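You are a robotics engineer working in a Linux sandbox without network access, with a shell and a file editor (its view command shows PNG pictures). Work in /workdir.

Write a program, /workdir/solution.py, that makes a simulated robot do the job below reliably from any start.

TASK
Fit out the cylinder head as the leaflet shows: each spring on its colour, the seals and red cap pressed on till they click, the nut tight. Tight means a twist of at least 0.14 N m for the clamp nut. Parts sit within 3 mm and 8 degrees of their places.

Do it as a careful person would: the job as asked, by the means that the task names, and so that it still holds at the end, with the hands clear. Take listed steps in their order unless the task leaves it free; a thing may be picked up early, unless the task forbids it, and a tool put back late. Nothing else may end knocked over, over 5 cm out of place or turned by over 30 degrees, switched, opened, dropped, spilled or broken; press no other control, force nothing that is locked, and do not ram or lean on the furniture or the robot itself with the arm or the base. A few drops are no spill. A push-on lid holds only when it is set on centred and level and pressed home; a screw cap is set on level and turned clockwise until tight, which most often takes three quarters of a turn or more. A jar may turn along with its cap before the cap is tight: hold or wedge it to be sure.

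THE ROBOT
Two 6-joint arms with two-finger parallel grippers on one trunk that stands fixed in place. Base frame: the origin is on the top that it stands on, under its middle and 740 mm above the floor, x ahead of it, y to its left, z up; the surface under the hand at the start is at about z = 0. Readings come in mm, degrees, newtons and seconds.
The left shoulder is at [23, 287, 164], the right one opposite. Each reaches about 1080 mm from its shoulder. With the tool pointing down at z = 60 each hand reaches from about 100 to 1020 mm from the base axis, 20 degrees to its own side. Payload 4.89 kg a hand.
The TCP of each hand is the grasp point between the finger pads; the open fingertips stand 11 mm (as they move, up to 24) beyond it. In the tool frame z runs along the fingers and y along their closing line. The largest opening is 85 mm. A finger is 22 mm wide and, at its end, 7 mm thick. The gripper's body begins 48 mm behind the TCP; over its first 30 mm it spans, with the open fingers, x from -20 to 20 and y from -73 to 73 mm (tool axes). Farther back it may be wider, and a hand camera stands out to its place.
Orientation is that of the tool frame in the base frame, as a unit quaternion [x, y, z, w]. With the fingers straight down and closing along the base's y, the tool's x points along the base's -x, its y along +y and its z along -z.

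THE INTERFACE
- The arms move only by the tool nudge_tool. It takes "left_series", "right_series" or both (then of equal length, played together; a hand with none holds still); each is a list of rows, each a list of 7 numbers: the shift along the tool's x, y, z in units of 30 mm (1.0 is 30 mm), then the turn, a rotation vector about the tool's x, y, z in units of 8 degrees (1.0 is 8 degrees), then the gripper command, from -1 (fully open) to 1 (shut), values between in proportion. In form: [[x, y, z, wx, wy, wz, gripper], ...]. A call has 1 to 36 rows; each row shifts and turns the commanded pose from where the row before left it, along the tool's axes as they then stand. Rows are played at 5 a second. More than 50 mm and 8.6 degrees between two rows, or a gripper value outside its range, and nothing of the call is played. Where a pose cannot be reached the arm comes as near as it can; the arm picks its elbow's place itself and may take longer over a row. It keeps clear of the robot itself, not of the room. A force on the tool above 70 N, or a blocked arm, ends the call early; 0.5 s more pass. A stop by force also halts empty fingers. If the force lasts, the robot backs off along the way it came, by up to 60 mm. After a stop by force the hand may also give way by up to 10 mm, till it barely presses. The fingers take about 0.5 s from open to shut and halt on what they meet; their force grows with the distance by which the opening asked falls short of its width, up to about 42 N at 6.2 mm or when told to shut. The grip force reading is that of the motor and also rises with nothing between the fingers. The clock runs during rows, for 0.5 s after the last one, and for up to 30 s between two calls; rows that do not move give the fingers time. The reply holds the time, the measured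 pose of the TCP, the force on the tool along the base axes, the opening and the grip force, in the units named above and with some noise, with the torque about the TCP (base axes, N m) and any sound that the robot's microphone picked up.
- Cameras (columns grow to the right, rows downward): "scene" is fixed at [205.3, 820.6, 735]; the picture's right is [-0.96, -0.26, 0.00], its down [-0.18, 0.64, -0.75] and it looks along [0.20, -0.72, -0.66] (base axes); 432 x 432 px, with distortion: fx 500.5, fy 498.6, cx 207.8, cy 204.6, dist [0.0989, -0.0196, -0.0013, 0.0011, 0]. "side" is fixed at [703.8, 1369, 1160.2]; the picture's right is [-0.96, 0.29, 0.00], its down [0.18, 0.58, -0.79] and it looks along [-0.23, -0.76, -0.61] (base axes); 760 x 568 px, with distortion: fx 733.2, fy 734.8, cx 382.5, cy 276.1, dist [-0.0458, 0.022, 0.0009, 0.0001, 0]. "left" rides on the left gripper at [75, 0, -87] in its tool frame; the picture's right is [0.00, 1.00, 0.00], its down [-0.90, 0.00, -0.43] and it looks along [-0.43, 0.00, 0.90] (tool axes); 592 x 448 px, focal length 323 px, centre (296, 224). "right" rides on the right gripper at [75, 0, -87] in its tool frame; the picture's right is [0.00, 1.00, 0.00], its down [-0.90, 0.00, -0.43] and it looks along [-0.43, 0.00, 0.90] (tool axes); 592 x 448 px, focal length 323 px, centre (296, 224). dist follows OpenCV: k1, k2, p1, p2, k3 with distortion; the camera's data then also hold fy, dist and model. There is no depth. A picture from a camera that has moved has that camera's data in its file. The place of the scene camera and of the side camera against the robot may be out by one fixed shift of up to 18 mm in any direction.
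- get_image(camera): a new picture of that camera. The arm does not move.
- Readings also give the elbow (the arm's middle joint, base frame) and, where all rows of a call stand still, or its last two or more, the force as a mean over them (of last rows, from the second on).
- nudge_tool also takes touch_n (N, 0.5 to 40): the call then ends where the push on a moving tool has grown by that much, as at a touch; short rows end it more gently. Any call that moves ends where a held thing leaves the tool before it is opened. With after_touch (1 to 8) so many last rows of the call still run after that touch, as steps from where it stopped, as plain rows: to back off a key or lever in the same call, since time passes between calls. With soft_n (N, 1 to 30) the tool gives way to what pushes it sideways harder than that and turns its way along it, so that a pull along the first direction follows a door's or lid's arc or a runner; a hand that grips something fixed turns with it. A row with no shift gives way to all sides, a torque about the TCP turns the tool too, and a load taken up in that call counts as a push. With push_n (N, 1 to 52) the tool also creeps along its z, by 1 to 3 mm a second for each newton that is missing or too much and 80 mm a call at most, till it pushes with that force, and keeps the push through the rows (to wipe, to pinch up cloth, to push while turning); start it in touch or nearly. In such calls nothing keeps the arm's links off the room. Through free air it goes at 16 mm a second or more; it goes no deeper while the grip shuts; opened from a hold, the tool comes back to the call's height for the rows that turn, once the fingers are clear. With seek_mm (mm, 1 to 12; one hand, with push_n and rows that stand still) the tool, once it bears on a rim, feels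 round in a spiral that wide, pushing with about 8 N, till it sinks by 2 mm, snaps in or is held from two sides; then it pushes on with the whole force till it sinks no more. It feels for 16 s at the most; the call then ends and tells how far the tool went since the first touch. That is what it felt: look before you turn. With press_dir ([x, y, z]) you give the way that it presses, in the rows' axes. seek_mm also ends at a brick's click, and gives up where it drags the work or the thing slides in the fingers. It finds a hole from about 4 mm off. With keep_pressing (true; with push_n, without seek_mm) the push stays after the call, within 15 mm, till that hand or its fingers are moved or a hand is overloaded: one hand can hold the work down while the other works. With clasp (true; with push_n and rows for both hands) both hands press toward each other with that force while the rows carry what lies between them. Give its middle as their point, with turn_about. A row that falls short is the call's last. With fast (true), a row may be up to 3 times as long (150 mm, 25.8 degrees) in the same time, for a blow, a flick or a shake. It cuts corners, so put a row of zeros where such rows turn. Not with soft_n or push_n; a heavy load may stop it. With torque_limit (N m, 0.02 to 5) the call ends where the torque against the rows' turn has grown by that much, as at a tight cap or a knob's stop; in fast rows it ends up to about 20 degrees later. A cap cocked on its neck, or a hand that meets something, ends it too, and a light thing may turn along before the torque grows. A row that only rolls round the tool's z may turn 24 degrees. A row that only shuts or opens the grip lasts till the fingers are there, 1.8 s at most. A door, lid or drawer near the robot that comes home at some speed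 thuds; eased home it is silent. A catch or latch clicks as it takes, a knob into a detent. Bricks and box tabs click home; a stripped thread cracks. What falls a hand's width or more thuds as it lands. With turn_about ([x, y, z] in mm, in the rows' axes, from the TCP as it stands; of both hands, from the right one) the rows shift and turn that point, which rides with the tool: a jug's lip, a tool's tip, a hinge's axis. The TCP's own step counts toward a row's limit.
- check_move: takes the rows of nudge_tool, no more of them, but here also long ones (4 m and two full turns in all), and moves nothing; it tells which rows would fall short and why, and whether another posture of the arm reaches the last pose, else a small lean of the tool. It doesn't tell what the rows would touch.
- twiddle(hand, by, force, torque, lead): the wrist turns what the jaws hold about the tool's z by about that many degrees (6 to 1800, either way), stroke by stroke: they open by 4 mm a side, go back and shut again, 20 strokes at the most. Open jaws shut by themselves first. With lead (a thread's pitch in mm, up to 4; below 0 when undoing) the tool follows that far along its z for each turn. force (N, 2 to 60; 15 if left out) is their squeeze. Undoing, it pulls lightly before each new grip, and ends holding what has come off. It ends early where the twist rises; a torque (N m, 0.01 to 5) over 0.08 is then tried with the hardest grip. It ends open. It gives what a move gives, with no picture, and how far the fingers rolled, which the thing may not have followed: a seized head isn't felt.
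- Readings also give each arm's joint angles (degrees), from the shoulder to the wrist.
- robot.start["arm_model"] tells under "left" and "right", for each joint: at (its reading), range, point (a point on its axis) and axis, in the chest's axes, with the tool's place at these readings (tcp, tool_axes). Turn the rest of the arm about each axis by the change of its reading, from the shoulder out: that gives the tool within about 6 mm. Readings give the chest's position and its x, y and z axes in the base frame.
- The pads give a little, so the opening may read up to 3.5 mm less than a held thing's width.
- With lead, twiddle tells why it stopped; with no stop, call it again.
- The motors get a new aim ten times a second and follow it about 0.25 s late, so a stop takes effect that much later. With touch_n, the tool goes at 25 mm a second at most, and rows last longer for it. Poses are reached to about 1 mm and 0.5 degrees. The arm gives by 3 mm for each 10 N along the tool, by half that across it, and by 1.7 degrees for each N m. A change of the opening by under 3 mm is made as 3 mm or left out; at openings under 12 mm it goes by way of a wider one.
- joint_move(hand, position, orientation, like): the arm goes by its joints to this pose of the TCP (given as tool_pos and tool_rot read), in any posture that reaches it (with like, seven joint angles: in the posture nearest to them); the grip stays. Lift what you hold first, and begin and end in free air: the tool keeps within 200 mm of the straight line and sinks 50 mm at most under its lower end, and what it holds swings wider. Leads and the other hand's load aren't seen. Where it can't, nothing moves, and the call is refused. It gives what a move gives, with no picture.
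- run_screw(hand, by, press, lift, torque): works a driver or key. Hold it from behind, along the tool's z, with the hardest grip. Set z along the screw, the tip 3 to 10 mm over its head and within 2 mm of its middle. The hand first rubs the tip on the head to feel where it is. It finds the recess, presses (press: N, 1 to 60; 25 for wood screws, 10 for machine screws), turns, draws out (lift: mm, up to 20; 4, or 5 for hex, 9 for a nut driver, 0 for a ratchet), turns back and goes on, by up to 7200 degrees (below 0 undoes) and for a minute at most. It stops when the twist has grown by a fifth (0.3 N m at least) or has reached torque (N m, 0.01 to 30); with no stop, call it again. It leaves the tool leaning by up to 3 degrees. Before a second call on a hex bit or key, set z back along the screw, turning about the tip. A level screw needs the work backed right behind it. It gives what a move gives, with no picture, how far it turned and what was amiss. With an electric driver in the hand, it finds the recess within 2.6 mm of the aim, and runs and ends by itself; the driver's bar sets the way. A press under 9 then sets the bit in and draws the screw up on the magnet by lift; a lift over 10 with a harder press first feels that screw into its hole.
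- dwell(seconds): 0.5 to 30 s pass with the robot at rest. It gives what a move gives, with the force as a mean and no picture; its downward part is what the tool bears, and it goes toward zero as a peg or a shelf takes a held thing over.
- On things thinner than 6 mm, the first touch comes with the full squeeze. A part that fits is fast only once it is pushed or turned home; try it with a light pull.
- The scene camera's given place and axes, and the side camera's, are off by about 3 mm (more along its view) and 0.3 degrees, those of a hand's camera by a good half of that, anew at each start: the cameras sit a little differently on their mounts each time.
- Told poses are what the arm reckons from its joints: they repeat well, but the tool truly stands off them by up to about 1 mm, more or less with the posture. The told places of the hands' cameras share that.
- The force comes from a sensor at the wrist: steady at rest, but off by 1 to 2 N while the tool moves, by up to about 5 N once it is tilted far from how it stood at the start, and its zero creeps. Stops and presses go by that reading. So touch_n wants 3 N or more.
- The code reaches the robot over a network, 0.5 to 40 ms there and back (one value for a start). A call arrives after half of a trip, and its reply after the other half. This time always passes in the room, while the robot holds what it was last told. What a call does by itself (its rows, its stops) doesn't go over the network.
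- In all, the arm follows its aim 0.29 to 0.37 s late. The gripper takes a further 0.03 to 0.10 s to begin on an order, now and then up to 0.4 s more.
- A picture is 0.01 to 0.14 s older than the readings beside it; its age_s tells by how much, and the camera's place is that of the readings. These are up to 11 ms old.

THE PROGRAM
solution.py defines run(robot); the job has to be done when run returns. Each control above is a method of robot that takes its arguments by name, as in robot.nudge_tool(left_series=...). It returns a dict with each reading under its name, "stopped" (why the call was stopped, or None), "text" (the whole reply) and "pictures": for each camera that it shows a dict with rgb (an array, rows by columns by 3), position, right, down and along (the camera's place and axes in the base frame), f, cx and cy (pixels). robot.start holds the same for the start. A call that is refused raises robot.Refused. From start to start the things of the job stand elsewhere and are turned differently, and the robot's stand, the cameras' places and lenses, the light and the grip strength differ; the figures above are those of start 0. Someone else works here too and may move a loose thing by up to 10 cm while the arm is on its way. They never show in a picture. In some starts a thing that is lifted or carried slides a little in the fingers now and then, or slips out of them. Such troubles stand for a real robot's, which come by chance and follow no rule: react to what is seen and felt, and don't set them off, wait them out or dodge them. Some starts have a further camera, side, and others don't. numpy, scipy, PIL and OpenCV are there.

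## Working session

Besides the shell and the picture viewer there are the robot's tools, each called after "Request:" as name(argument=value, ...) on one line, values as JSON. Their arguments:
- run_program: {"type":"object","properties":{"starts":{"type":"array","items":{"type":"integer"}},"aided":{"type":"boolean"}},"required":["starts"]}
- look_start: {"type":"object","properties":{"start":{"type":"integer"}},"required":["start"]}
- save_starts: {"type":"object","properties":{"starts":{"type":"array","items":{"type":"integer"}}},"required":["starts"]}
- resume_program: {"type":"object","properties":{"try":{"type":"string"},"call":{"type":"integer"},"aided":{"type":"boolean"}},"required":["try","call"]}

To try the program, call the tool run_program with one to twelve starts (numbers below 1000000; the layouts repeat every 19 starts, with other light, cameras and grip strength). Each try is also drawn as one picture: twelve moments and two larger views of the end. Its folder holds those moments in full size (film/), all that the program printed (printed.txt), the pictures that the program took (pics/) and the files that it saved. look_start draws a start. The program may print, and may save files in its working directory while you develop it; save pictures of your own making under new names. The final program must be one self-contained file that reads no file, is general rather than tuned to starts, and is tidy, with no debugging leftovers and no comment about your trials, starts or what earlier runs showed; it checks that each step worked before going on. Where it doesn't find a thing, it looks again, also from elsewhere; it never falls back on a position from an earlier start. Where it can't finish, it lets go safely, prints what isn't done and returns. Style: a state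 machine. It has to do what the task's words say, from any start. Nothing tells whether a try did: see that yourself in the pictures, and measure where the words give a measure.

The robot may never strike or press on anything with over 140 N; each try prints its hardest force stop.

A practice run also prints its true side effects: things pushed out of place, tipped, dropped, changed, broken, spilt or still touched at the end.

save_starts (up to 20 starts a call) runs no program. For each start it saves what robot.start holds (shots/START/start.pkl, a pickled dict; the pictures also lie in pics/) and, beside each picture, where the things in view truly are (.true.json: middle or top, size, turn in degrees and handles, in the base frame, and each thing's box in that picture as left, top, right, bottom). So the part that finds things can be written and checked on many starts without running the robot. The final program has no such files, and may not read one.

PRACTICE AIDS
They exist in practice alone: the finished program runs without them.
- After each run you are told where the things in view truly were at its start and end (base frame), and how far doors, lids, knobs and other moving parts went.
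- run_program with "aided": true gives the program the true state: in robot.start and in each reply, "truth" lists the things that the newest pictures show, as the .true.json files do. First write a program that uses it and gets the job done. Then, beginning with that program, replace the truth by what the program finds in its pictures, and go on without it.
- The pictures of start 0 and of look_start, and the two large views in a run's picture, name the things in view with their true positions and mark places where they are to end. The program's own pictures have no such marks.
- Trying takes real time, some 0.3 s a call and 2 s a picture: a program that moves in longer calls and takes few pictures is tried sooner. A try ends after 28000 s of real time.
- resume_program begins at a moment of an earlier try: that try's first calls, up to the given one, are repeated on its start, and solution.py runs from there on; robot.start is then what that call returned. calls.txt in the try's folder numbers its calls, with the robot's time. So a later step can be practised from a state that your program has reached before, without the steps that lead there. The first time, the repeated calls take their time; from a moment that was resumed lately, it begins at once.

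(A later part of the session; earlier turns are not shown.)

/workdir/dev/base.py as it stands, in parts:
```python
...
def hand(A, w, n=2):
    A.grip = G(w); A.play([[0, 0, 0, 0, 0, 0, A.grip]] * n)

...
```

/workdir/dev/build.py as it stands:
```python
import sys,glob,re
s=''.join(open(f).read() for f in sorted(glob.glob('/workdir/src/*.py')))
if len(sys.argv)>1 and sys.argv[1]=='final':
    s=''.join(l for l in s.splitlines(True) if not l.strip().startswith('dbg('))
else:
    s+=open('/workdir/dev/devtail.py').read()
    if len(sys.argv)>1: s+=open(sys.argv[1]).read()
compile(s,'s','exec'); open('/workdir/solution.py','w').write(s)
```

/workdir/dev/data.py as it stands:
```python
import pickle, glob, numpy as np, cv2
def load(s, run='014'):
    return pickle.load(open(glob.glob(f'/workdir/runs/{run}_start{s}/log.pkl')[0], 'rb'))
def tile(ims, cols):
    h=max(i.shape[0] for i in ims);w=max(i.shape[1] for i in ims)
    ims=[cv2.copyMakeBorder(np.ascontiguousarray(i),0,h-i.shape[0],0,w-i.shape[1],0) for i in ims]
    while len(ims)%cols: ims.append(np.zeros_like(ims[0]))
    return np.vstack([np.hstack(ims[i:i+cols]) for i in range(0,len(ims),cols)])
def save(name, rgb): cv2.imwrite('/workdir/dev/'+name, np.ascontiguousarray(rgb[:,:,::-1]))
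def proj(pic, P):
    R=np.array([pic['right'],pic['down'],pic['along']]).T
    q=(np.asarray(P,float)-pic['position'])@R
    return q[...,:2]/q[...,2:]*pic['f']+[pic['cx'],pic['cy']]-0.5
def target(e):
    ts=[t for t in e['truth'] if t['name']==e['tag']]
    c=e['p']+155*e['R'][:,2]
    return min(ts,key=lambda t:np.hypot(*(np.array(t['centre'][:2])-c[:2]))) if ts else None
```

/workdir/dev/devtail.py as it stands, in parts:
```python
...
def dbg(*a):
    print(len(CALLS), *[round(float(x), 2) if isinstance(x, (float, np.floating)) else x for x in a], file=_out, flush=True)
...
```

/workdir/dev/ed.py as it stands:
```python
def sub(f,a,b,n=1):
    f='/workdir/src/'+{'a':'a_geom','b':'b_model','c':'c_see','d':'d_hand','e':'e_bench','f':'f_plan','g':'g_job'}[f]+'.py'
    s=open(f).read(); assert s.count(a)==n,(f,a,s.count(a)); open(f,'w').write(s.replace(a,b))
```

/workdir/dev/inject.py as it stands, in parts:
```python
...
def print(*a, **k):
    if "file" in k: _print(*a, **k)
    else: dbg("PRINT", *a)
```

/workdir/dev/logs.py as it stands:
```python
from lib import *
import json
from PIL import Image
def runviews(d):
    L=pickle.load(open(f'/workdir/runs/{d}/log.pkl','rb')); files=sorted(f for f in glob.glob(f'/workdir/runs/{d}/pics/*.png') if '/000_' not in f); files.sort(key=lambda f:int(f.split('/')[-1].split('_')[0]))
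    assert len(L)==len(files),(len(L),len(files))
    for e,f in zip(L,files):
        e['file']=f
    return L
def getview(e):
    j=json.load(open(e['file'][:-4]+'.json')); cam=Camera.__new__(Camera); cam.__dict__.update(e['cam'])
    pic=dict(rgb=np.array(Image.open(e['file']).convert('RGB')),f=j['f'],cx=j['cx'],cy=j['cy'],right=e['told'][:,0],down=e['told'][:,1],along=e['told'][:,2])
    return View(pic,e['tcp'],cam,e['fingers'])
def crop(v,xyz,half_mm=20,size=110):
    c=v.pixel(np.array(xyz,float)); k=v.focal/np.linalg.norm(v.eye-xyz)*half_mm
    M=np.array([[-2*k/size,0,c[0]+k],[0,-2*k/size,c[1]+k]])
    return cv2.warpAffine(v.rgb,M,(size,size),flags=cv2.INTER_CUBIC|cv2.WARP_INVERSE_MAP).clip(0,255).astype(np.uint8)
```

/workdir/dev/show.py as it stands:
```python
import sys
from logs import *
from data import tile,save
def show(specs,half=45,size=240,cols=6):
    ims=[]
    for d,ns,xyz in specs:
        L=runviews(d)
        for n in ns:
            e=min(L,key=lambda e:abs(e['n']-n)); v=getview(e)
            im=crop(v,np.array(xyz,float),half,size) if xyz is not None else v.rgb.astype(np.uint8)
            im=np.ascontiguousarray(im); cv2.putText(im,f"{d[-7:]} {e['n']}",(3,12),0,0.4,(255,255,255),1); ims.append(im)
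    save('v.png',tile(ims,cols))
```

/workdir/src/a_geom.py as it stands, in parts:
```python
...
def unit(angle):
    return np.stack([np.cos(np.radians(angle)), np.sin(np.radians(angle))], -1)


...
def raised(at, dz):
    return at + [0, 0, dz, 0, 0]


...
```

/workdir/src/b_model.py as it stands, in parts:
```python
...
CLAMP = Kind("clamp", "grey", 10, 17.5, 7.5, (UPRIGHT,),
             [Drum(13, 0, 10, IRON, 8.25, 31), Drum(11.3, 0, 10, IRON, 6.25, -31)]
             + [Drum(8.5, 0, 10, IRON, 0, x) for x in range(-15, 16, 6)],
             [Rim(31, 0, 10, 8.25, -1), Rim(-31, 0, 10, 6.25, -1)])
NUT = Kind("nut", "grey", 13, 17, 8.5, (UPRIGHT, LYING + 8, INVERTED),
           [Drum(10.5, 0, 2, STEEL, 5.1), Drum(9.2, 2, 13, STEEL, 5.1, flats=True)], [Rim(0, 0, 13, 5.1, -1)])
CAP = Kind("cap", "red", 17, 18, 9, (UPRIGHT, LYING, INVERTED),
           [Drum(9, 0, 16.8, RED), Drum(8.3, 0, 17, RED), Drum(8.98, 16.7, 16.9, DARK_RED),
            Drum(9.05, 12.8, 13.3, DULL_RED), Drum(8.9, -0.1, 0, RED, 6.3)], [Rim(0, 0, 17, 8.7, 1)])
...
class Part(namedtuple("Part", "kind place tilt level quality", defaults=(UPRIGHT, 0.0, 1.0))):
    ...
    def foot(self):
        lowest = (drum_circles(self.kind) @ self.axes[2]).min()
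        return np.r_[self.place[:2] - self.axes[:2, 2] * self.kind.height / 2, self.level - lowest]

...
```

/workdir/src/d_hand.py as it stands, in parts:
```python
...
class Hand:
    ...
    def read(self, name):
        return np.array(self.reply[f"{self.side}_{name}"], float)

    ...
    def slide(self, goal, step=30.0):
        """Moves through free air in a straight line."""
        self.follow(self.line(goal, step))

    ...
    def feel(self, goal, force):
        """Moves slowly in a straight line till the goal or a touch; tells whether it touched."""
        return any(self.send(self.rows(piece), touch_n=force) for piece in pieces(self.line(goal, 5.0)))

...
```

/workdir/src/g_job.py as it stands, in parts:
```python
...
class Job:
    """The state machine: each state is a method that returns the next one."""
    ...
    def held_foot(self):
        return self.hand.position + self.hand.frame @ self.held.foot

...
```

View /workdir/dev/v.png

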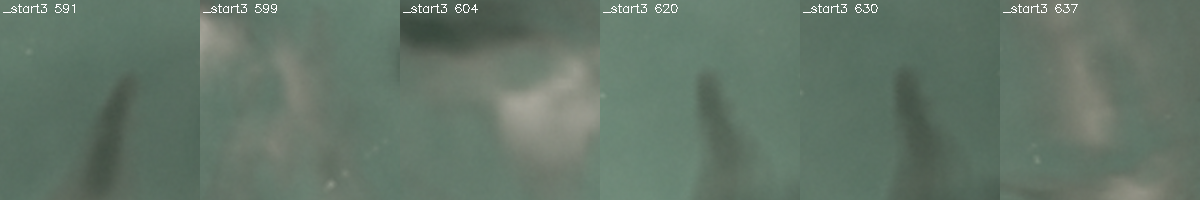

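```bash
cd /workdir/dev && python - <<'E'
from show import *
L=runviews('041_start43')
print([e['n'] for e in L if 200<e['n']<300])
show([('041_start43',[178,226,249,295],None)],cols=2)
E
ls ../runs/041_start43/ ../runs/041_start43/film
```

```text
[226, 249, 255, 270, 295]
../runs/041_start43/:
calls.txt
dbg.txt
film
film.png
log.pkl
pics
printed.txt
solution.py

../runs/041_start43/film:
00_0s.png
01_36s.png
02_107s.png
03_152s.png
04_212s.png
05_331s.png
06_459s.png
07_699s.png
08_818s.png
09_955s.png
10_1232s.png
11_1387s.png
```

View /workdir/dev/v.png

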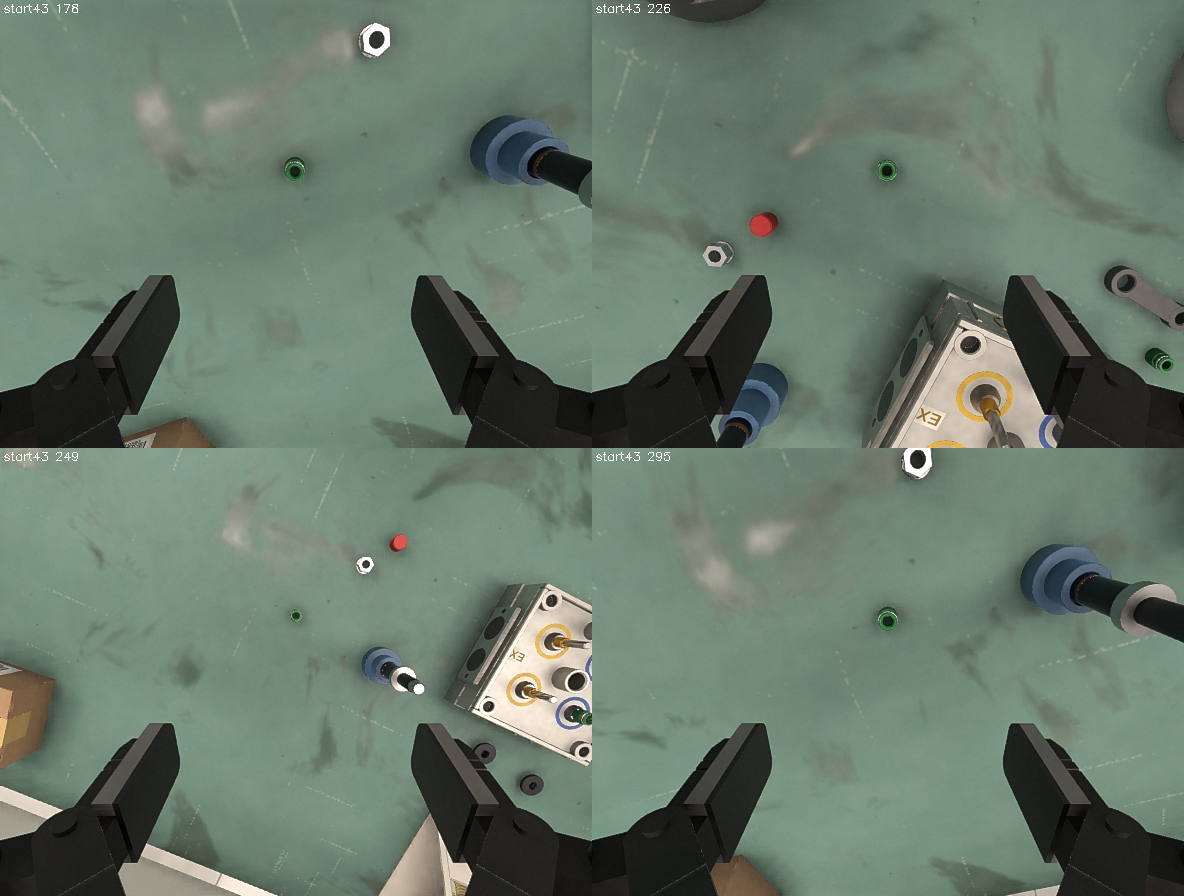

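```bash
cd /workdir/dev && python - <<'E'
from ed import sub
sub('g','''        hand.slide(raised(at, 10))
        hand.feel(raised(at, -6), 4)
''','''        if not hand.feel(raised(at, 10), 6):
            hand.feel(raised(at, -6), 4)
''')
sub('g','''            except (Setback, self.robot.Refused) as setback:''','''            except (Setback, self.robot.Refused, ValueError, cv2.error) as setback:''')
E
cat mk.sh; cat inject*.py 2>/dev/null | head -80; ls
```

```text
#!/bin/bash
cd /workdir; (echo; echo "CFG = $1"; cat dev/inject.py) > /tmp/extra.py; python dev/build.py /tmp/extra.py

import random
INJ = dict(job=None, rows=None, head=False, rng=None, count={})
_init, _hold, _follow = Job.__init__, Job.hold, Hand.follow
def init(self, robot):
    _init(self, robot)
    self.steps = [s for s in self.steps if s.kind.name in CFG["p"]]
    INJ["job"], INJ["rng"] = self, random.Random(CFG.get("seed", 0) + int(robot.start["pictures"]["left"]["rgb"].sum()))
def hold(self, part):
    _hold(self, part)
    rng, n = INJ["rng"], len(self.steps)
    INJ["rows"] = None
    p = CFG["p"][part.kind.name] * (1 if self.grasp.swing is None else CFG.get("again", 0))
    if INJ["count"].get(n, 0) < CFG.get("most", 1) and rng.random() < p:
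        INJ["head"] = rng.random() < CFG.get("head", 0)
        INJ["rows"] = 99 if INJ["head"] else rng.randint(3, 18)
        INJ["count"][n] = INJ["count"].get(n, 0) + 1
def follow(self, path):
    job = INJ["job"]
    if job.held and INJ["rows"] is not None:
        if CFG.get("far") and job.held.kind is INJECTOR and len(path) > 6:
            INJ["rows"] = None
            at = plan_set_down(job.bench, self, job.held, 0)
            job.travel(raised(at, 50))
            INJ["rows"], path = 0, [raised(at, 50) + (12 * i, 5 * i, 0, 0, 0) for i in (1, 2)]
        k = INJ["rows"]
        over = [i for i, at in enumerate(path) if distance(at, job.bench.head) < (85 if INJ["head"] else CFG.get("keep", 125))]
        if over and len(path) > 6:
            k = min(k, over[0])
        if k < min(len(path), 30):
            rows = self.rows(path[:k + 2])
            for r in rows[max(k - 1, 0):]:
                r[6] = 1 - 2 * (float(self.read("opening")) + 14) / OPEN
            self.send(rows)
            dbg("ODD injected drop", job.held.kind.name, self.position.round(), "from head", np.round(self.position[:2] - job.bench.head[:2]))
            INJ["rows"] = None
            self.grip(0)
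            raise Setback("injected")
        INJ["rows"] -= len(path)
    _follow(self, path)
Job.__init__, Job.hold, Hand.follow = init, hold, follow
_print2 = print
def print(*a, **k):
    if "file" in k: _print(*a, **k)
    else: dbg("PRINT", *a)
ba.py
ba2.py
base.py
brief.py
build.py
cal.py
cam.py
collect_run.py
data.py
det.py
devtail.py
drop.py
e0.npy
e_left_a.npy
e_left_b.npy
e_right_a.npy
e_right_b.npy
ed.py
fine.py
inject.py
lay.py
lib.py
logs.py
m1.py
m2.py
m3.py
m4.py
maptest.py
mk.sh
mont.py
mounts014.pkl
nutmeasure.py
odd.py
reach.py
reach_lib.py
rec.py
rec2.py
rests.py
scenes.png
show.py
skip.py
spr.py
src_v1
src_v2
src_v3
src_v5
stats.py
stray.py
t1.py
takeoff.py
turn.py
v.png
v2.png
```

```bash
cd /workdir && dev/mk.sh '{"p":{"seal":0.25,"blue spring":0.4,"yellow spring":0.4,"retainer":0.25,"injector":0.6,"clamp":0.5,"nut":0.5,"cap":0.5},"head":0,"again":0.1,"most":1,"far":0,"keep":125,"seed":7}' && tail -3 solution.py
```

```text
def print(*a, **k):
    if "file" in k: _print(*a, **k)
    else: dbg("PRINT", *a)
```

Request:
run_program(starts=[20,24,26,29,31,34], aided=true)

```text
start 20: the program ran to its end; ended at 1959 s after 1409 calls; force stops 0; side effects: none; picture: runs/042_start20/film.png
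truly, at the start (base frame, mm): inlet spring middle [68.0, -87.0, 22.0], turned -49.0 degrees; valve retainer middle [186.0, -25.0, 6.0], turned 9.0 degrees; inlet spring middle [284.0, 328.0, 22.0], turned -132.0 degrees; valve retainer middle [316.0, 461.0, 6.0], turned -84.0 degrees; exhaust spring middle [243.0, 107.0, 22.0], turned -65.0 degrees; valve retainer middle [451.0, 320.0, 6.0], turned -35.0 degrees; exhaust spring middle [101.0, 177.0, 22.0], turned -11.0 degrees; valve retainer middle [292.0, 177.0, 6.0], turned -38.0 degrees; pencil injector middle [400.0, -240.0, 76.0], turned -90.0 degrees; injector clamp middle [528.0, -160.0, 5.0], turned -82.0 degrees; stem seal middle [463.0, -411.0, 8.0], turned 151.0 degrees; stem seal middle [409.0, -473.0, 8.0], turned 40.0 degrees; stem seal middle [290.0, -167.0, 8.0], turned -177.0 degrees; stem seal middle [293.0, -278.0, 8.0], turned 146.0 degrees; clamp nut middle [245.0, -434.0, 7.0], turned 45.0 degrees; injector cap middle [248.0, -391.0, 9.0], turned -176.0 degrees
truly, at the end (base frame, mm): inlet spring middle [288.0, -15.0, 82.0], turned -2.0 degrees; valve retainer middle [352.0, -15.0, 104.0], turned 18.0 degrees; inlet spring middle [352.0, -15.0, 82.0], turned -75.0 degrees; valve retainer middle [352.0, -86.0, 104.0], turned -132.0 degrees; exhaust spring middle [352.0, -86.0, 82.0], turned 164.0 degrees; valve retainer middle [287.0, -86.0, 104.0], turned -37.0 degrees; exhaust spring middle [287.0, -86.0, 82.0], turned 43.0 degrees; valve retainer middle [288.0, -15.0, 104.0], turned -9.0 degrees; pencil injector middle [320.0, -51.0, 82.0], turned 78.0 degrees; injector clamp middle [290.0, -50.0, 115.0], turned -91.0 degrees; stem seal middle [288.0, -86.0, 77.0], turned -122.0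 degrees; stem seal middle [352.0, -85.0, 77.0], turned 74.0 degrees; stem seal middle [288.0, -16.0, 77.0], turned 19.0 degrees; stem seal middle [352.0, -15.0, 77.0], turned 143.0 degrees; clamp nut middle [258.0, -51.0, 127.0], turned 13.0 degrees; injector cap middle [320.0, -51.0, 151.0], turned -155.0 degrees

start 24: the program ran to its end; ended at 1715 s after 1179 calls; force stops 0; side effects: none; picture: runs/042_start24/film.png
truly, at the start (base frame, mm): inlet spring middle [308.0, 405.0, 22.0], turned -31.0 degrees; valve retainer middle [182.0, 343.0, 6.0], turned -66.0 degrees; inlet spring middle [330.0, 106.0, 22.0], turned 74.0 degrees; valve retainer middle [451.0, -47.0, 6.0], turned 115.0 degrees; exhaust spring middle [289.0, 267.0, 22.0], turned 91.0 degrees; valve retainer middle [464.0, 41.0, 6.0], turned 66.0 degrees; exhaust spring middle [456.0, 191.0, 22.0], turned 64.0 degrees; valve retainer middle [435.0, 363.0, 6.0], turned -123.0 degrees; pencil injector middle [400.0, -240.0, 76.0], turned -90.0 degrees; injector clamp middle [173.0, 36.0, 5.0], turned 173.0 degrees; stem seal middle [219.0, 76.0, 8.0], turned 119.0 degrees; stem seal middle [171.0, -219.0, 8.0], turned -149.0 degrees; stem seal middle [110.0, -287.0, 8.0], turned -69.0 degrees; stem seal middle [191.0, -375.0, 8.0], turned 116.0 degrees; clamp nut middle [294.0, -318.0, 7.0], turned -100.0 degrees; injector cap middle [253.0, -292.0, 9.0], turned 18.0 degrees
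truly, at the end (base frame, mm): inlet spring middle [285.0, -16.0, 82.0], turned -86.0 degrees; valve retainer middle [286.0, -86.0, 104.0], turned -59.0 degrees; inlet spring middle [349.0, -16.0, 82.0], turned -165.0 degrees; valve retainer middle [285.0, -16.0, 104.0], turned -56.0 degrees; exhaust spring middle [286.0, -86.0, 82.0], turned -43.0 degrees; valve retainer middle [350.0, -86.0, 104.0], turned 84.0 degrees; exhaust spring middle [350.0, -86.0, 82.0], turned 73.0 degrees; valve retainer middle [349.0, -16.0, 104.0], turned -135.0 degrees; pencil injector middle [317.0, -51.0, 82.0], turned -161.0 degrees; injector clamp middle [287.0, -52.0, 115.0], turned -90.0 degrees; stem seal middle [349.0, -86.0, 77.0], turned 130.0 degrees; stem seal middle [285.0, -86.0, 77.0], turned -41.0 degrees; stem seal middle [349.0, -16.0, 77.0], turned -47.0 degrees; stem seal middle [285.0, -16.0, 77.0], turned 142.0 degrees; clamp nut middle [255.0, -51.0, 127.0], turned -163.0 degrees; injector cap middle [317.0, -51.0, 151.0], turned 93.0 degrees

start 26: the program ran to its end; ended at 1568 s after 1178 calls; force stops 0; side effects: none; picture: runs/042_start26/film.png
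truly, at the start (base frame, mm): inlet spring middle [244.0, 302.0, 22.0], turned 40.0 degrees; valve retainer middle [264.0, -144.0, 6.0], turned -27.0 degrees; inlet spring middle [346.0, 371.0, 22.0], turned 118.0 degrees; valve retainer middle [347.0, 437.0, 6.0], turned -48.0 degrees; exhaust spring middle [373.0, 145.0, 22.0], turned -111.0 degrees; valve retainer middle [371.0, 288.0, 6.0], turned 100.0 degrees; exhaust spring middle [301.0, 197.0, 22.0], turned -146.0 degrees; valve retainer middle [499.0, 230.0, 6.0], turned -141.0 degrees; pencil injector middle [450.0, -190.0, 76.0], turned -90.0 degrees; injector clamp middle [573.0, -130.0, 5.0], turned -165.0 degrees; stem seal middle [277.0, -245.0, 8.0], turned 76.0 degrees; stem seal middle [155.0, -370.0, 8.0], turned -57.0 degrees; stem seal middle [487.0, -369.0, 8.0], turned -113.0 degrees; stem seal middle [357.0, -199.0, 8.0], turned -55.0 degrees; clamp nut middle [337.0, -270.0, 7.0], turned -3.0 degrees; injector cap middle [400.0, -132.0, 9.0], turned 36.0 degrees
truly, at the end (base frame, mm): inlet spring middle [337.0, 35.0, 82.0], turned 32.0 degrees; valve retainer middle [338.0, -34.0, 104.0], turned 26.0 degrees; inlet spring middle [402.0, 35.0, 82.0], turned 95.0 degrees; valve retainer middle [402.0, 35.0, 104.0], turned -76.0 degrees; exhaust spring middle [338.0, -34.0, 82.0], turned -46.0 degrees; valve retainer middle [337.0, 35.0, 104.0], turned 97.0 degrees; exhaust spring middle [402.0, -35.0, 82.0], turned -134.0 degrees; valve retainer middle [402.0, -35.0, 104.0], turned -129.0 degrees; pencil injector middle [370.0, 0.0, 82.0], turned -39.0 degrees; injector clamp middle [340.0, 0.0, 115.0], turned -91.0 degrees; stem seal middle [402.0, 35.0, 77.0], turned 69.0 degrees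; stem seal middle [338.0, -35.0, 77.0], turned -38.0 degrees; stem seal middle [402.0, -35.0, 77.0], turned -100.0 degrees; stem seal middle [338.0, 35.0, 77.0], turned -31.0 degrees; clamp nut middle [308.0, 0.0, 127.0], turned -48.0 degrees; injector cap middle [370.0, 0.0, 151.0], turned 94.0 degrees

start 29: the program ran to its end; ended at 1972 s after 1426 calls; force stops 0; side effects: none; picture: runs/042_start29/film.png
truly, at the start (base frame, mm): inlet spring middle [333.0, 68.0, 22.0], turned -15.0 degrees; valve retainer middle [394.0, 274.0, 6.0], turned -37.0 degrees; inlet spring middle [469.0, 35.0, 22.0], turned -170.0 degrees; valve retainer middle [342.0, 378.0, 6.0], turned 112.0 degrees; exhaust spring middle [324.0, 187.0, 22.0], turned 177.0 degrees; valve retainer middle [398.0, 31.0, 6.0], turned 66.0 degrees; exhaust spring middle [126.0, -48.0, 22.0], turned -41.0 degrees; valve retainer middle [211.0, 245.0, 6.0], turned 169.0 degrees; pencil injector middle [450.0, -290.0, 76.0], turned -90.0 degrees; injector clamp middle [286.0, -289.0, 5.0], turned 116.0 degrees; stem seal middle [402.0, -232.0, 8.0], turned -129.0 degrees; stem seal middle [391.0, -503.0, 8.0], turned 68.0 degrees; stem seal middle [168.0, -257.0, 8.0], turned 36.0 degrees; stem seal middle [445.0, -451.0, 8.0], turned 151.0 degrees; clamp nut middle [256.0, -160.0, 7.0], turned 43.0 degrees; injector cap middle [520.0, -332.0, 9.0], turned -13.0 degrees
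truly, at the end (base frame, mm): inlet spring middle [401.0, -65.0, 82.0], turned 74.0 degrees; valve retainer middle [401.0, -65.0, 104.0], turned -34.0 degrees; inlet spring middle [338.0, -65.0, 82.0], turned 119.0 degrees; valve retainer middle [338.0, -65.0, 104.0], turned 89.0 degrees; exhaust spring middle [402.0, -135.0, 82.0], turned -104.0 degrees; valve retainer middle [401.0, -135.0, 104.0], turned 66.0 degrees; exhaust spring middle [337.0, -135.0, 82.0], turned 60.0 degrees; valve retainer middle [337.0, -135.0, 104.0], turned 166.0 degrees; pencil injector middle [370.0, -100.0, 82.0], turned -37.0 degrees; injector clamp middle [340.0, -100.0, 115.0], turned -91.0 degrees; stem seal middle [338.0, -135.0, 77.0], turned -37.0 degrees; stem seal middle [401.0, -65.0, 77.0], turned 35.0 degrees; stem seal middle [337.0, -65.0, 77.0], turned 178.0 degrees; clamp nut middle [308.0, -100.0, 127.0], turned 72.0 degrees; injector cap middle [370.0, -100.0, 151.0], turned 0.0 degrees; parts carton middle [710.0, 580.0, 35.0], turned -93.0 degrees

start 31: the program ran to its end; ended at 1403 s after 1147 calls; force stops 0; side effects: none; picture: runs/042_start31/film.png
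truly, at the start (base frame, mm): inlet spring middle [507.0, 145.0, 22.0], turned 30.0 degrees; valve retainer middle [280.0, 209.0, 6.0], turned -39.0 degrees; inlet spring middle [208.0, 202.0, 22.0], turned 7.0 degrees; valve retainer middle [159.0, 65.0, 6.0], turned 71.0 degrees; exhaust spring middle [404.0, 81.0, 22.0], turned 44.0 degrees; valve retainer middle [505.0, 8.0, 6.0], turned 115.0 degrees; exhaust spring middle [387.0, 421.0, 22.0], turned 132.0 degrees; valve retainer middle [243.0, 45.0, 6.0], turned 143.0 degrees; pencil injector middle [450.0, -290.0, 76.0], turned -90.0 degrees; injector clamp middle [522.0, -292.0, 5.0], turned 38.0 degrees; stem seal middle [324.0, -219.0, 8.0], turned -170.0 degrees; stem seal middle [322.0, -455.0, 8.0], turned -159.0 degrees; stem seal middle [254.0, -338.0, 8.0], turned -92.0 degrees; stem seal middle [314.0, -371.0, 8.0], turned -121.0 degrees; clamp nut middle [215.0, -178.0, 7.0], turned -143.0 degrees; injector cap middle [221.0, -237.0, 9.0], turned 75.0 degrees
truly, at the end (base frame, mm): inlet spring middle [338.0, -65.0, 82.0], turned -178.0 degrees; valve retainer middle [402.0, -65.0, 104.0], turned -20.0 degrees; inlet spring middle [402.0, -65.0, 82.0], turned 28.0 degrees; valve retainer middle [338.0, -65.0, 104.0], turned 123.0 degrees; exhaust spring middle [402.0, -135.0, 82.0], turned 76.0 degrees; valve retainer middle [402.0, -135.0, 104.0], turned 115.0 degrees; exhaust spring middle [337.0, -135.0, 82.0], turned 135.0 degrees; valve retainer middle [338.0, -135.0, 104.0], turned -173.0 degrees; pencil injector middle [370.0, -100.0, 82.0], turned -91.0 degrees; injector clamp middle [339.0, -100.0, 115.0], turned -91.0 degrees; stem seal middle [402.0, -65.0, 77.0], turned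 108.0 degrees; stem seal middle [338.0, -135.0, 77.0], turned -120.0 degrees; stem seal middle [338.0, -65.0, 77.0], turned -66.0 degrees; stem seal middle [402.0, -135.0, 77.0], turned -108.0 degrees; clamp nut middle [308.0, -100.0, 127.0], turned 13.0 degrees; injector cap middle [370.0, -100.0, 151.0], turned 38.0 degrees

start 34: the program ran to its end; ended at 1680 s after 1293 calls; force stops 0; side effects: none; picture: runs/042_start34/film.png
truly, at the start (base frame, mm): inlet spring middle [424.0, 143.0, 22.0], turned -152.0 degrees; valve retainer middle [193.0, 22.0, 6.0], turned -174.0 degrees; inlet spring middle [120.0, 237.0, 22.0], turned 96.0 degrees; valve retainer middle [460.0, 246.0, 6.0], turned 45.0 degrees; exhaust spring middle [193.0, -71.0, 22.0], turned -179.0 degrees; valve retainer middle [195.0, 344.0, 6.0], turned 45.0 degrees; exhaust spring middle [364.0, 184.0, 22.0], turned 109.0 degrees; valve retainer middle [204.0, 151.0, 6.0], turned -70.0 degrees; pencil injector middle [450.0, -190.0, 76.0], turned -90.0 degrees; injector clamp middle [560.0, -58.0, 5.0], turned -49.0 degrees; stem seal middle [449.0, -392.0, 8.0], turned 53.0 degrees; stem seal middle [399.0, -406.0, 8.0], turned 153.0 degrees; stem seal middle [428.0, -255.0, 8.0], turned 175.0 degrees; stem seal middle [261.0, -112.0, 8.0], turned 91.0 degrees; clamp nut middle [377.0, -270.0, 7.0], turned -24.0 degrees; injector cap middle [186.0, -226.0, 9.0], turned -93.0 degrees
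truly, at the end (base frame, mm): inlet spring middle [402.0, 35.0, 82.0], turned -85.0 degrees; valve retainer middle [337.0, -35.0, 104.0], turned -45.0 degrees; inlet spring middle [338.0, 35.0, 82.0], turned 77.0 degrees; valve retainer middle [402.0, 34.0, 104.0], turned 47.0 degrees; exhaust spring middle [337.0, -35.0, 82.0], turned 135.0 degrees; valve retainer middle [401.0, -35.0, 104.0], turned 132.0 degrees; exhaust spring middle [401.0, -35.0, 82.0], turned 132.0 degrees; valve retainer middle [338.0, 35.0, 104.0], turned -38.0 degrees; pencil injector middle [370.0, -1.0, 82.0], turned -106.0 degrees; injector clamp middle [340.0, -1.0, 115.0], turned 90.0 degrees; stem seal middle [402.0, -35.0, 77.0], turned 74.0 degrees; stem seal middle [338.0, -35.0, 77.0], turned 175.0 degrees; stem seal middle [338.0, 35.0, 77.0], turned 156.0 degrees; stem seal middle [402.0, 35.0, 77.0], turned 36.0 degrees; clamp nut middle [308.0, 0.0, 127.0], turned -48.0 degrees; injector cap middle [370.0, -1.0, 151.0], turned 177.0 degrees
```

```bash
cd /workdir && python dev/brief.py 042 200; grep -n " head \[" runs/042_start24/dbg.txt | cut -c1-70 | tr '\n' ';'; echo; grep -n "clamp" runs/042_start34/dbg.txt | cut -c1-200 | head -40
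```

```text
042_start20 DONE 
  78 DROP seal [290 -168 132] from head [-30 -117] searc r180/0.83 r180/0.86 put_d r94/0.79 put_d 
  248 DROP seal [448 -251 215] from head [128 -200] searc r94/0.88 r94/0.8 put_d 
  340 DROP seal [379 -315 215] from head [59 -265] searc r94/0.91 put_d r94/0.84 put_d <465 pick: the fingers did not close on the blue spring> searc 
  493 DROP blue spring [373 49 194] from head [53 100] searc 
  556 DROP blue spring [197 -26 188] from head [-123 24] searc r90/0.77 put_d r90/0.84 put_d 
  681 DROP yellow spring [265 70 162] from head [-55 120] searc 
  952 DROP injector [366 -125 260] from head [45 -75] searc 1044:stray 6 150 [379.18 -152.8 65.2 ] 280.0 0.54 put_d r87/0.78 r87/0.76 put_d r87/0.74 stand put_d 
  1266 DROP nut [360 -490 141] from head [40 -440] searc put_d
042_start24 DONE put_d 
  81 SLIP put_down r180/0.18 put_d r94/0.85 r94/0.83 put_d 
  366 DROP blue spring [342 55 153] from head [22 105] searc r90/0.7 put_d 
  464 DROP blue spring [366 170 172] from head [46 219] searc r90/0.8 put_d 
  554 DROP yellow spring [326 197 133] from head [6 247] searc r90/0.83 put_d 
  848 DROP injector [388 -182 230] from head [68 -132] 
  915 DROP clamp [173 38 190] from head [-147 88] searc 
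  977 DROP nut [304 -171 150] from head [-16 -122] searc put_d 
  1127 DROP cap [361 -369 93] from head [41 -320] searc
042_start26 DONE 
  69 DROP seal [372 -163 108] from head [2 -163] searc r180/0.86 r180/0.87 put_d r94/0.82 r94/0.81 put_d r94/0.82 put_d 
  602 DROP retainer [318 -71 168] from head [-52 -71] searc r180/0.87 r180/0.76 put_d r90/0.18 
  796 DROP retainer [194 -93 131] from head [-177 -93] searc r180/0.86 r180/0.76 put_d r90/0.3 
  894 DROP injector [450 -191 201] from head [80 -191] 
  958 DROP clamp [573 -130 141] from head [203 -131] searc 
  1017 DROP nut [349 -141 143] from head [-22 -141] searc 
  1130 DROP cap [408 -101 167] from head [37 -101] searc
042_start29 DONE 
  75 DROP seal [402 -232 92] from head [32 -132] searc put_d 
  176 DROP seal [402 -231 150] from head [32 -131] searc 
  240 DROP seal [425 -433 214] from head [55 -333] searc r180/0.89 r180/0.88 put_d r94/0.86 put_d 
  369 DROP seal [482 -443 214] from head [112 -343] searc 
  441 DROP blue spring [439 -16 161] from head [68 84] r90/0.79 put_d 
  562 DROP yellow spring [394 -19 178] from head [24 81] searc 
  633 DROP yellow spring [279 -96 215] from head [-91 4] searc r90/0.82 put_d 
  734 DROP retainer [402 6 160] from head [31 106] searc put_d 
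  858 DROP retainer [366 -2 154] from head [-4 98] r180/0.86 r180/0.82 put_d r90/0.31 
  964 DROP retainer [345 180 92] from head [-25 280] r0/0.46 put_d <1017 pick: the fingers did not close on the retainer> searc <1030 inspect: the retainer is out of reach> searc 
  1100 DROP injector [442 -250 220] from head [72 -150] 
  1199 DROP nut [282 -130 215] from head [-87 -30] searc r180/0.96 put_d r180/0.91 r180/0.94 put_d r98/0.58 put_d
042_start31 DONE put_d 
  271 DROP blue spring [361 -8 188] from head [-9 92] searc r90/0.81 put_d 
  367 DROP blue spring [507 145 110] from head [137 244] searc r90/0.84 put_d 
  501 DROP yellow spring [387 421 111] from head [17 521] searc r90/0.84 put_d r90/0.83 put_d 
  810 DROP clamp [498 -251 215] from head [128 -152] searc 
  878 DROP nut [214 -178 92] from head [-156 -78] searc put_d
042_start34 DONE <276 pick: the fingers did not close on the blue spring> searc put_d 
  307 DROP blue spring [248 264 104] from head [-122 263] searc r90/0.83 put_d 
  553 DROP retainer [335 118 152] from head [-35 118] searc 
  622 DROP retainer [269 -11 215] from head [-101 -11] r180/0.79 r180/0.8 <697 pick: the fingers did not close on the retainer> r180/0.5 put_d r90/0.34 searc r180/0.77 r180/0.76 put_d 
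  753 DROP retainer [206 -21 127] from head [-164 -21] searc r180/0.85 r180/0.81 put_d <818 put_down: the right arm fell short of its goal> <828 inspect: the right arm finds no way to its goal> r90/0.
  948 DROP clamp [463 -14 175] from head [92 -14] searc r98/0.83 r98/0.74 r98/0.71 put_d 
  1055 DROP nut [388 -309 93] from head [18 -309] searc put_d 
  1204 DROP cap [352 -87 160] from head [-18 -87] searc r90/0.79 r90/0.78 r90/0.83 r90/0.78 put_d
40:145 head [319.83 -49.97   0.14] 0.91;69:214 head [319.98 -49.88   0.14] 0.69;89:256 head [319.86 -49.59  -0.17] 0.91;118:320 head [319.5  -49.63   0.09] 0.68;138:366 ODD injected drop blue spring [342.  55. 153.] from head [ 22.;161:423 head [319.61 -49.52  -0.16] 0.94;176:464 ODD injected drop blue spring [366. 170. 172.] from head [ 46.;199:517 head [319.92 -49.53  -0.17] 0.66;213:554 ODD injected drop yellow spring [326. 197. 133.] from head [  ;226:576 head [319.88 -49.55  -0.11] 0.88;250:630 head [319.87 -49.87  -0.16] 0.6;264:674 head [319.84 -49.37  -0.15] 0.79;278:714 head [319.66 -49.68   0.17] 0.5;292:752 head [320.13 -49.39  -0.19] 0.74;316:810 head [320.18 -49.77  -0.21] 0.47;329:848 ODD injected drop injector [ 388. -182.  230.] from head [  68;339:875 head [319.76 -49.98   0.1 ] 0.76;353:915 ODD injected drop clamp [173.  38. 190.] from head [-147.   88;366:942 head [319.82 -49.27  -0.15] 0.67;382:977 ODD injected drop nut [ 304. -171.  150.] from head [ -16. -12;395:1003 head [319.66 -49.55   0.15] 0.42;428:1127 ODD injected drop cap [ 361. -369.   93.] from head [  41. -3;441:1155 head [316.53 -50.88   0.32] 0.68;
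344:925 state choose clamp
345:925 state inspect clamp
346:926 plan clamp [ 563.08  -56.47 -139.3 ] 0 Grasp(at=array([563.08, -56.47,  26.71,  40.7 ,   0.  ]), width=17.5, opening=np.float64(31.500000000000007), swing=None)
348:931 plan clamp [559.25 -58.86  41.06] 0 Grasp(at=array([559.25, -58.86,  26.71,  41.06,   0.  ]), width=17.5, opening=np.float64(31.500000000000004), swing=None)
349:931 state pick clamp
351:946 state carry clamp
353:948 ODD injected drop clamp [463. -14. 175.] from head [ 92. -14.]
355:949 state recover clamp
356:951 state choose clamp
357:951 state search clamp
358:954 state choose clamp
359:954 state inspect clamp
360:955 plan clamp [527.22 -31.96  72.74] 0 Grasp(at=array([527.22, -31.96,  26.71,  72.74,   0.  ]), width=17.5, opening=np.float64(31.500000000000004), swing=None)
362:959 plan clamp [526.69 -32.72  72.99] 0 Grasp(at=array([526.69, -32.72,  26.71,  72.99,   0.  ]), width=17.5, opening=np.float64(31.5), swing=None)
363:959 state pick clamp
365:975 state carry clamp
368:978 state insert clamp
370:988 state fasten clamp
371:988 state check_seat clamp
```

```bash
cd /workdir && sed -n 395,445p runs/042_start24/dbg.txt | cut -c1-230; sed -n 336,372p runs/042_start34/dbg.txt | cut -c1-150 | grep -v "state\|plan"
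```

```text
1003 head [319.66 -49.55   0.15] 0.42
1003 state insert nut
1011 felt [0.72 0.32 3.1 ] [-6.8 -1.7  1.4]
1012    pushed 10 [ 3.3 -2.6  4.9] [255.2 -52.3 154.9] 16.8
1013 sought [-2.51 -2.8  -1.3 ] [ 5.1 -1.4 -0.4]
1016 state fasten nut
1016 state run_down nut
1018 twiddled [254.9  -52.   153.6   -0.34  -0.11] None 720.0 26.5
1020 twiddled [254.6  -51.8  151.8    0.46  -0.  ] None 720.0 26.5
1022 twiddled [254.1  -51.4  149.     0.34   0.92] None 720.0 26.5
1024    stopped: twiddle the twist at the wrist rose to the torque asked for [429.8, 520.0, 339.8] [257.7, -51.8, 149.2]
1024 twiddled [257.7  -51.8  149.2   -9.64   0.03] the twist at the wrist rose to the torque asked for 7.0 26.5
1024 state tighten nut
1074 twists -0.01 [0.   0.18 0.21 0.22 0.22 0.2  0.21 0.21 0.19 0.2 ] 18.9 27.1 -27.18
1076 state check_seat nut
1080 top True [ 0.34  0.31 -0.2 ] 12.9
1081 state choose cap
1081 state inspect cap
1082 plan cap [ 252.85 -291.6    65.52] 0 Grasp(at=array([ 257.8 , -291.12,   27.63,  365.52,  -15.  ]), width=18, opening=np.float64(32.0), swing=0)
1086 recognised 0 [ 252.59 -291.92   65.52] 0.76
1087 plan cap [ 252.77 -291.61   65.52] 0 Grasp(at=array([ 257.71, -291.13,   27.63,  365.52,  -15.  ]), width=18, opening=np.float64(32.0), swing=0)
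1087 state pick cap
1097 gripped [-0.11 -0.07  0.17] 17.9 26.4 [-2.7  1.   0.7]
1098 state put_down cap
1100 set down at [ 364.8  -369.42   27.87    5.56  -15.  ]
1104 put down [ 0.7   0.32 -0.07 -0.01  0.04]
1107 state choose cap
1107 state inspect cap
1108 plan cap [ 360.72 -369.67   65.59] 0 Grasp(at=array([ 360.72, -369.67,   28.29,  350.59,    0.  ]), width=18, opening=np.float64(32.0), swing=None)
1111 recognised 0 [ 360.46 -369.58   65.59] 0.85
1112 plan cap [ 360.59 -369.49   65.59] 0 Grasp(at=array([ 360.59, -369.49,   28.29,  350.59,    0.  ]), width=18, opening=np.float64(32.0), swing=None)
1112 state pick cap
1126 gripped [-0.19  0.89 -0.49] 17.7 27.1 [-2.3  0.7  0.2]
1127 ODD injected drop cap [ 361. -369.   93.] from head [  41. -320.]
1128 PRINT Setback: injected
1128 state recover cap
1130 state choose cap
1130 state search cap
1133 state choose cap
1133 state inspect cap
1134 plan cap [ 363.66 -371.83  168.97] 0 Grasp(at=array([ 363.66, -371.83,   28.29,  288.97,    0.  ]), width=18, opening=np.float64(32.0), swing=None)
1137 recognised 0 [ 363.01 -372.03  168.97] 0.92
1138 plan cap [ 363.01 -371.83  168.97] 0 Grasp(at=array([ 363.01, -371.83,   28.29,  288.97,    0.  ]), width=18, opening=np.float64(32.0), swing=None)
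1138 state pick cap
1151 gripped [-0.01 -0.17  0.71] 17.9 27.3 [-2.4  0.5  0.1]
1152 state carry cap
1155 head [316.53 -50.88   0.32] 0.68
1155 injector top [-0.46 -0.22  0.  ]
1155 state insert cap
1163 felt [ 0.24  0.4  -0.  ] [-2.2  0.8  1.7]
1165 state fasten cap
902 gripped [-0.02  0.35 -0.06] 14.0 47.0 [ 0.   1.  -0.1]
906 head [370.13   0.31   0.09] 0.82
913 felt [ 1.39 -0.27  0.  ] [ 0.6  1.6 -1.8]
924 top True [ 0.77  0.09 -0.4 ] 0.0
930 recognised 0 [559.22 -58.48  40.7 ] 0.77
945 gripped [-0.25 -0.34  0.49] 17.7 47.0 [0.4 1.1 0.1]
948    heard: thud
948 ODD injected drop clamp [463. -14. 175.] from head [ 92. -14.]
949 PRINT Setback: injected
958 recognised 0 [526.91 -32.62  72.74] 0.77
974 gripped [-0.99  0.52 -0.01] 17.7 46.9 [-0.3  1.2  0.2]
978 head [370.05  -0.1    0.1 ] 0.53
978 injector top [ 0.29 -0.18  0.  ]
986 felt [ 0.15 -0.15  0.1 ] [-0.1  0.8  2.3]
997 top True [-0.4   0.24 -0.8 ] 0.0
```

```bash
cd /workdir/dev && python - <<'E'
from show import *
L=runviews('042_start34')
print([e['n'] for e in L if 920<e['n']<1010])
ims=[]
for n,xyz in ((930,(560,-58,5)),(958,(527,-32,5)),(1080,(339,0,115)),(1250,(339,0,115))):
    e=min(L,key=lambda e:abs(e['n']-n)); v=getview(e)
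    ims.append(np.ascontiguousarray(crop(v,np.array(xyz,float),55,300)))
save('v.png',tile(ims,4))
E
```

```text
[930, 954, 958, 978, 1006]
```

View /workdir/dev/v.png

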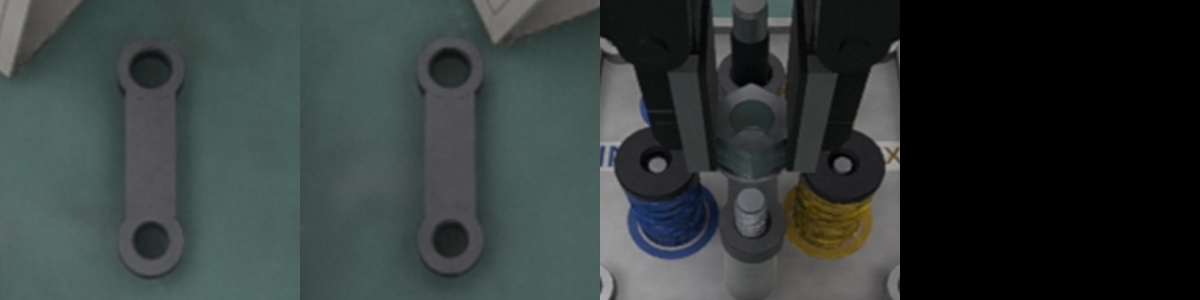

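```bash
cd /workdir && python - <<'E'
import glob,re,collections
import numpy as np
rows=[]
for d in sorted(glob.glob('runs/03[23]_*')+glob.glob('runs/04[12]_*')):
    L=open(d+'/dbg.txt').read().splitlines(); kind=''
    for i,l in enumerate(L):
        if ' state ' in l: kind=' '.join(l.split()[3:])
        if ' felt ' in l:
            v=[float(x) for x in re.findall(r'-?\d+\.?\d*',l)[1:]]
            s=[x for x in L[i+1:i+5] if ' sought ' in x]
            sv=[float(x) for x in re.findall(r'-?\d+\.?\d*',s[0])[1:]] if s else None
            rows.append((d[5:],kind,v,sv))
print(len(rows))
c=collections.Counter((k,bool(s)) for _,k,v,s in rows); print(sorted(c.items()))
for d,k,v,s in rows:
    if s and (k!='seal' or v[2]<20 or np.hypot(*s[:2])>1.6 or s[2]>1.5): print(d,k,v,s)
print('side force >3.5, no seek:')
for d,k,v,s in rows:
    if not s and np.hypot(*v[3:5])>3.5: print(d,k,v)
E
```

```text
560
[(('blue spring', False), 70), (('cap', False), 25), (('cap', True), 10), (('clamp', False), 32), (('clamp', True), 3), (('injector', False), 35), (('nut', False), 32), (('nut', True), 3), (('retainer', False), 136), (('retainer', True), 4), (('seal', False), 39), (('seal', True), 101), (('yellow spring', False), 68), (('yellow spring', True), 2)]
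032_start19 cap [0.26, -0.08, 8.7, 1.3, -0.4, -1.2] [-0.89, -0.36, 0.1, -0.3, 0.6, -0.6]
032_start21 seal [0.14, -0.01, 5.3, -0.6, 0.0, -0.7] [-0.28, 0.02, -0.3, 0.8, -0.5, 0.9]
032_start24 seal [0.11, 0.24, 14.9, 0.2, 0.9, -0.4] [0.02, 0.87, -0.4, 0.4, 0.2, 1.6]
032_start27 seal [0.3, -0.22, 11.4, 0.4, -0.9, -0.6] [0.54, 0.02, -1.8, 0.4, -0.7, 2.1]
032_start27 retainer [0.44, -0.29, 5.3, -0.9, -0.5, -0.8] [-0.83, -0.48, 0.59, -0.2, 0.0, 0.4]
032_start27 retainer [0.33, -0.44, 5.4, -1.4, -0.4, -1.0] [-0.82, -0.61, 0.01, -0.1, -0.8, 0.6]
032_start27 cap [0.3, -0.12, 8.8, 0.3, -0.2, 0.1] [0.24, -0.24, 0.0, 0.2, -0.8, 2.3]
032_start28 clamp [-1.09, 0.32, 3.2, -1.3, -0.5, -0.6] [-2.41, -1.31, 2.54, 6.4, -5.2, -1.2]
033_start30 cap [-0.62, 0.21, 8.4, 0.3, -2.2, -0.3] [-1.07, -0.2, -2.29, 1.0, -0.5, 0.8]
033_start32 clamp [-0.86, 0.09, 3.8, -0.4, 0.0, -0.9] [-2.63, -0.26, 3.3, 1.0, 0.6, 0.8]
033_start32 nut [0.51, 0.81, 5.4, -0.3, -0.8, -0.4] [0.42, 0.06, -0.1, 0.0, 0.3, 1.1]
033_start35 seal [0.13, 0.4, 14.4, 0.7, -0.2, -0.9] [0.33, -0.19, 0.1, 0.5, -0.6, 0.7]
033_start36 cap [-0.09, 0.1, 8.0, -1.6, -0.6, -0.7] [-1.32, 0.01, -0.29, 0.5, 0.3, 0.2]
033_start37 nut [0.08, 0.69, 3.3, -2.7, -0.2, -0.1] [-1.25, -2.2, -0.99, -15.0, 9.5, 4.1]
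041_start38 seal [0.44, 0.28, 6.0, -0.4, -1.1, 0.3] [0.04, 0.18, 0.1, 0.2, -0.2, 0.6]
041_start40 seal [-0.18, -0.01, 12.6, 0.4, 0.0, -0.6] [-0.04, 0.08, 0.1, -0.1, -0.2, 1.7]
041_start40 yellow spring [-0.15, -0.24, 3.3, 0.6, 1.4, 0.8] [1.0, 0.63, 3.4, -0.9, -0.6, -0.8]
041_start41 cap [0.34, 0.09, 7.9, -1.4, -0.1, -0.8] [1.55, 0.38, -0.2, -3.1, -0.2, 1.0]
041_start42 clamp [-0.84, -0.33, 28.1, -0.6, 0.2, -1.4] [-1.36, 0.26, 2.1, 0.4, -0.2, 0.2]
041_start42 cap [-0.09, -0.06, 7.9, -0.3, -0.5, -0.8] [-0.94, -0.32, -0.31, 0.8, 0.9, 0.4]
041_start44 cap [0.2, -0.37, 8.7, 0.1, -0.1, -0.9] [0.42, -0.94, -0.2, -0.8, 1.5, 1.3]
041_start45 cap [-0.1, 0.34, 9.1, 0.9, 0.8, -0.7] [0.18, -0.82, -0.1, 0.2, 1.1, 0.4]
041_start46 retainer [0.5, -0.32, 6.0, 0.4, -0.6, 0.5] [-0.77, 0.33, 1.71, 0.6, -0.3, 1.7]
041_start46 cap [0.47, -0.02, 8.2, 0.1, 0.0, 0.0] [-0.79, -0.24, 0.2, 1.0, 0.7, 0.8]
041_start47 yellow spring [0.45, -0.02, 3.8, -0.3, -0.4, 0.7] [-0.63, 0.37, 4.22, -0.3, -0.5, -0.8]
042_start24 nut [0.72, 0.32, 3.1, -6.8, -1.7, 1.4] [-2.51, -2.8, -1.3, 5.1, -1.4, -0.4]
042_start26 seal [-0.43, 0.19, 6.0, 0.3, -0.6, -0.2] [-0.12, -0.36, -0.1, 0.2, 0.3, 1.2]
042_start26 cap [-0.18, 0.15, 8.1, -0.2, -0.2, -1.3] [-0.51, -0.18, 0.1, -0.2, 1.8, -0.1]
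042_start34 retainer [0.2, -0.4, 5.8, -1.1, 0.6, -0.5] [-2.02, 0.1, 0.99, -1.2, 0.2, 1.2]
side force >3.5, no seek:
```

```bash
cd /workdir/dev && python - <<'E'
from ed import sub
sub('g','if self.held_foot()[2] > step.rest_z + 3:','if self.held_foot()[2] > step.rest_z + 4.5:')
E
cat > offaim.py <<'E'

import random
_init, _insert = Job.__init__, Job.insert
def init(self, robot):
    _init(self, robot)
    self.steps = [s for s in self.steps if s.kind.name in ("injector", "clamp", "nut", "cap")]
    self.rng = random.Random(int(robot.start["pictures"]["left"]["rgb"].sum()))
def insert(self):
    off = np.zeros(3)
    if self.held.kind in (NUT, CLAMP, CAP):
        off[:2] = self.rng.uniform(0.9, 1.8) * unit(self.rng.uniform(0, 360))
        dbg("ODD offset", self.held.kind.name, off)
    self.held.foot[:] += off
    return _insert(self)
Job.__init__, Job.insert = init, insert
E
cd .. && python dev/build.py dev/offaim.py
```

```text
(no output)
```

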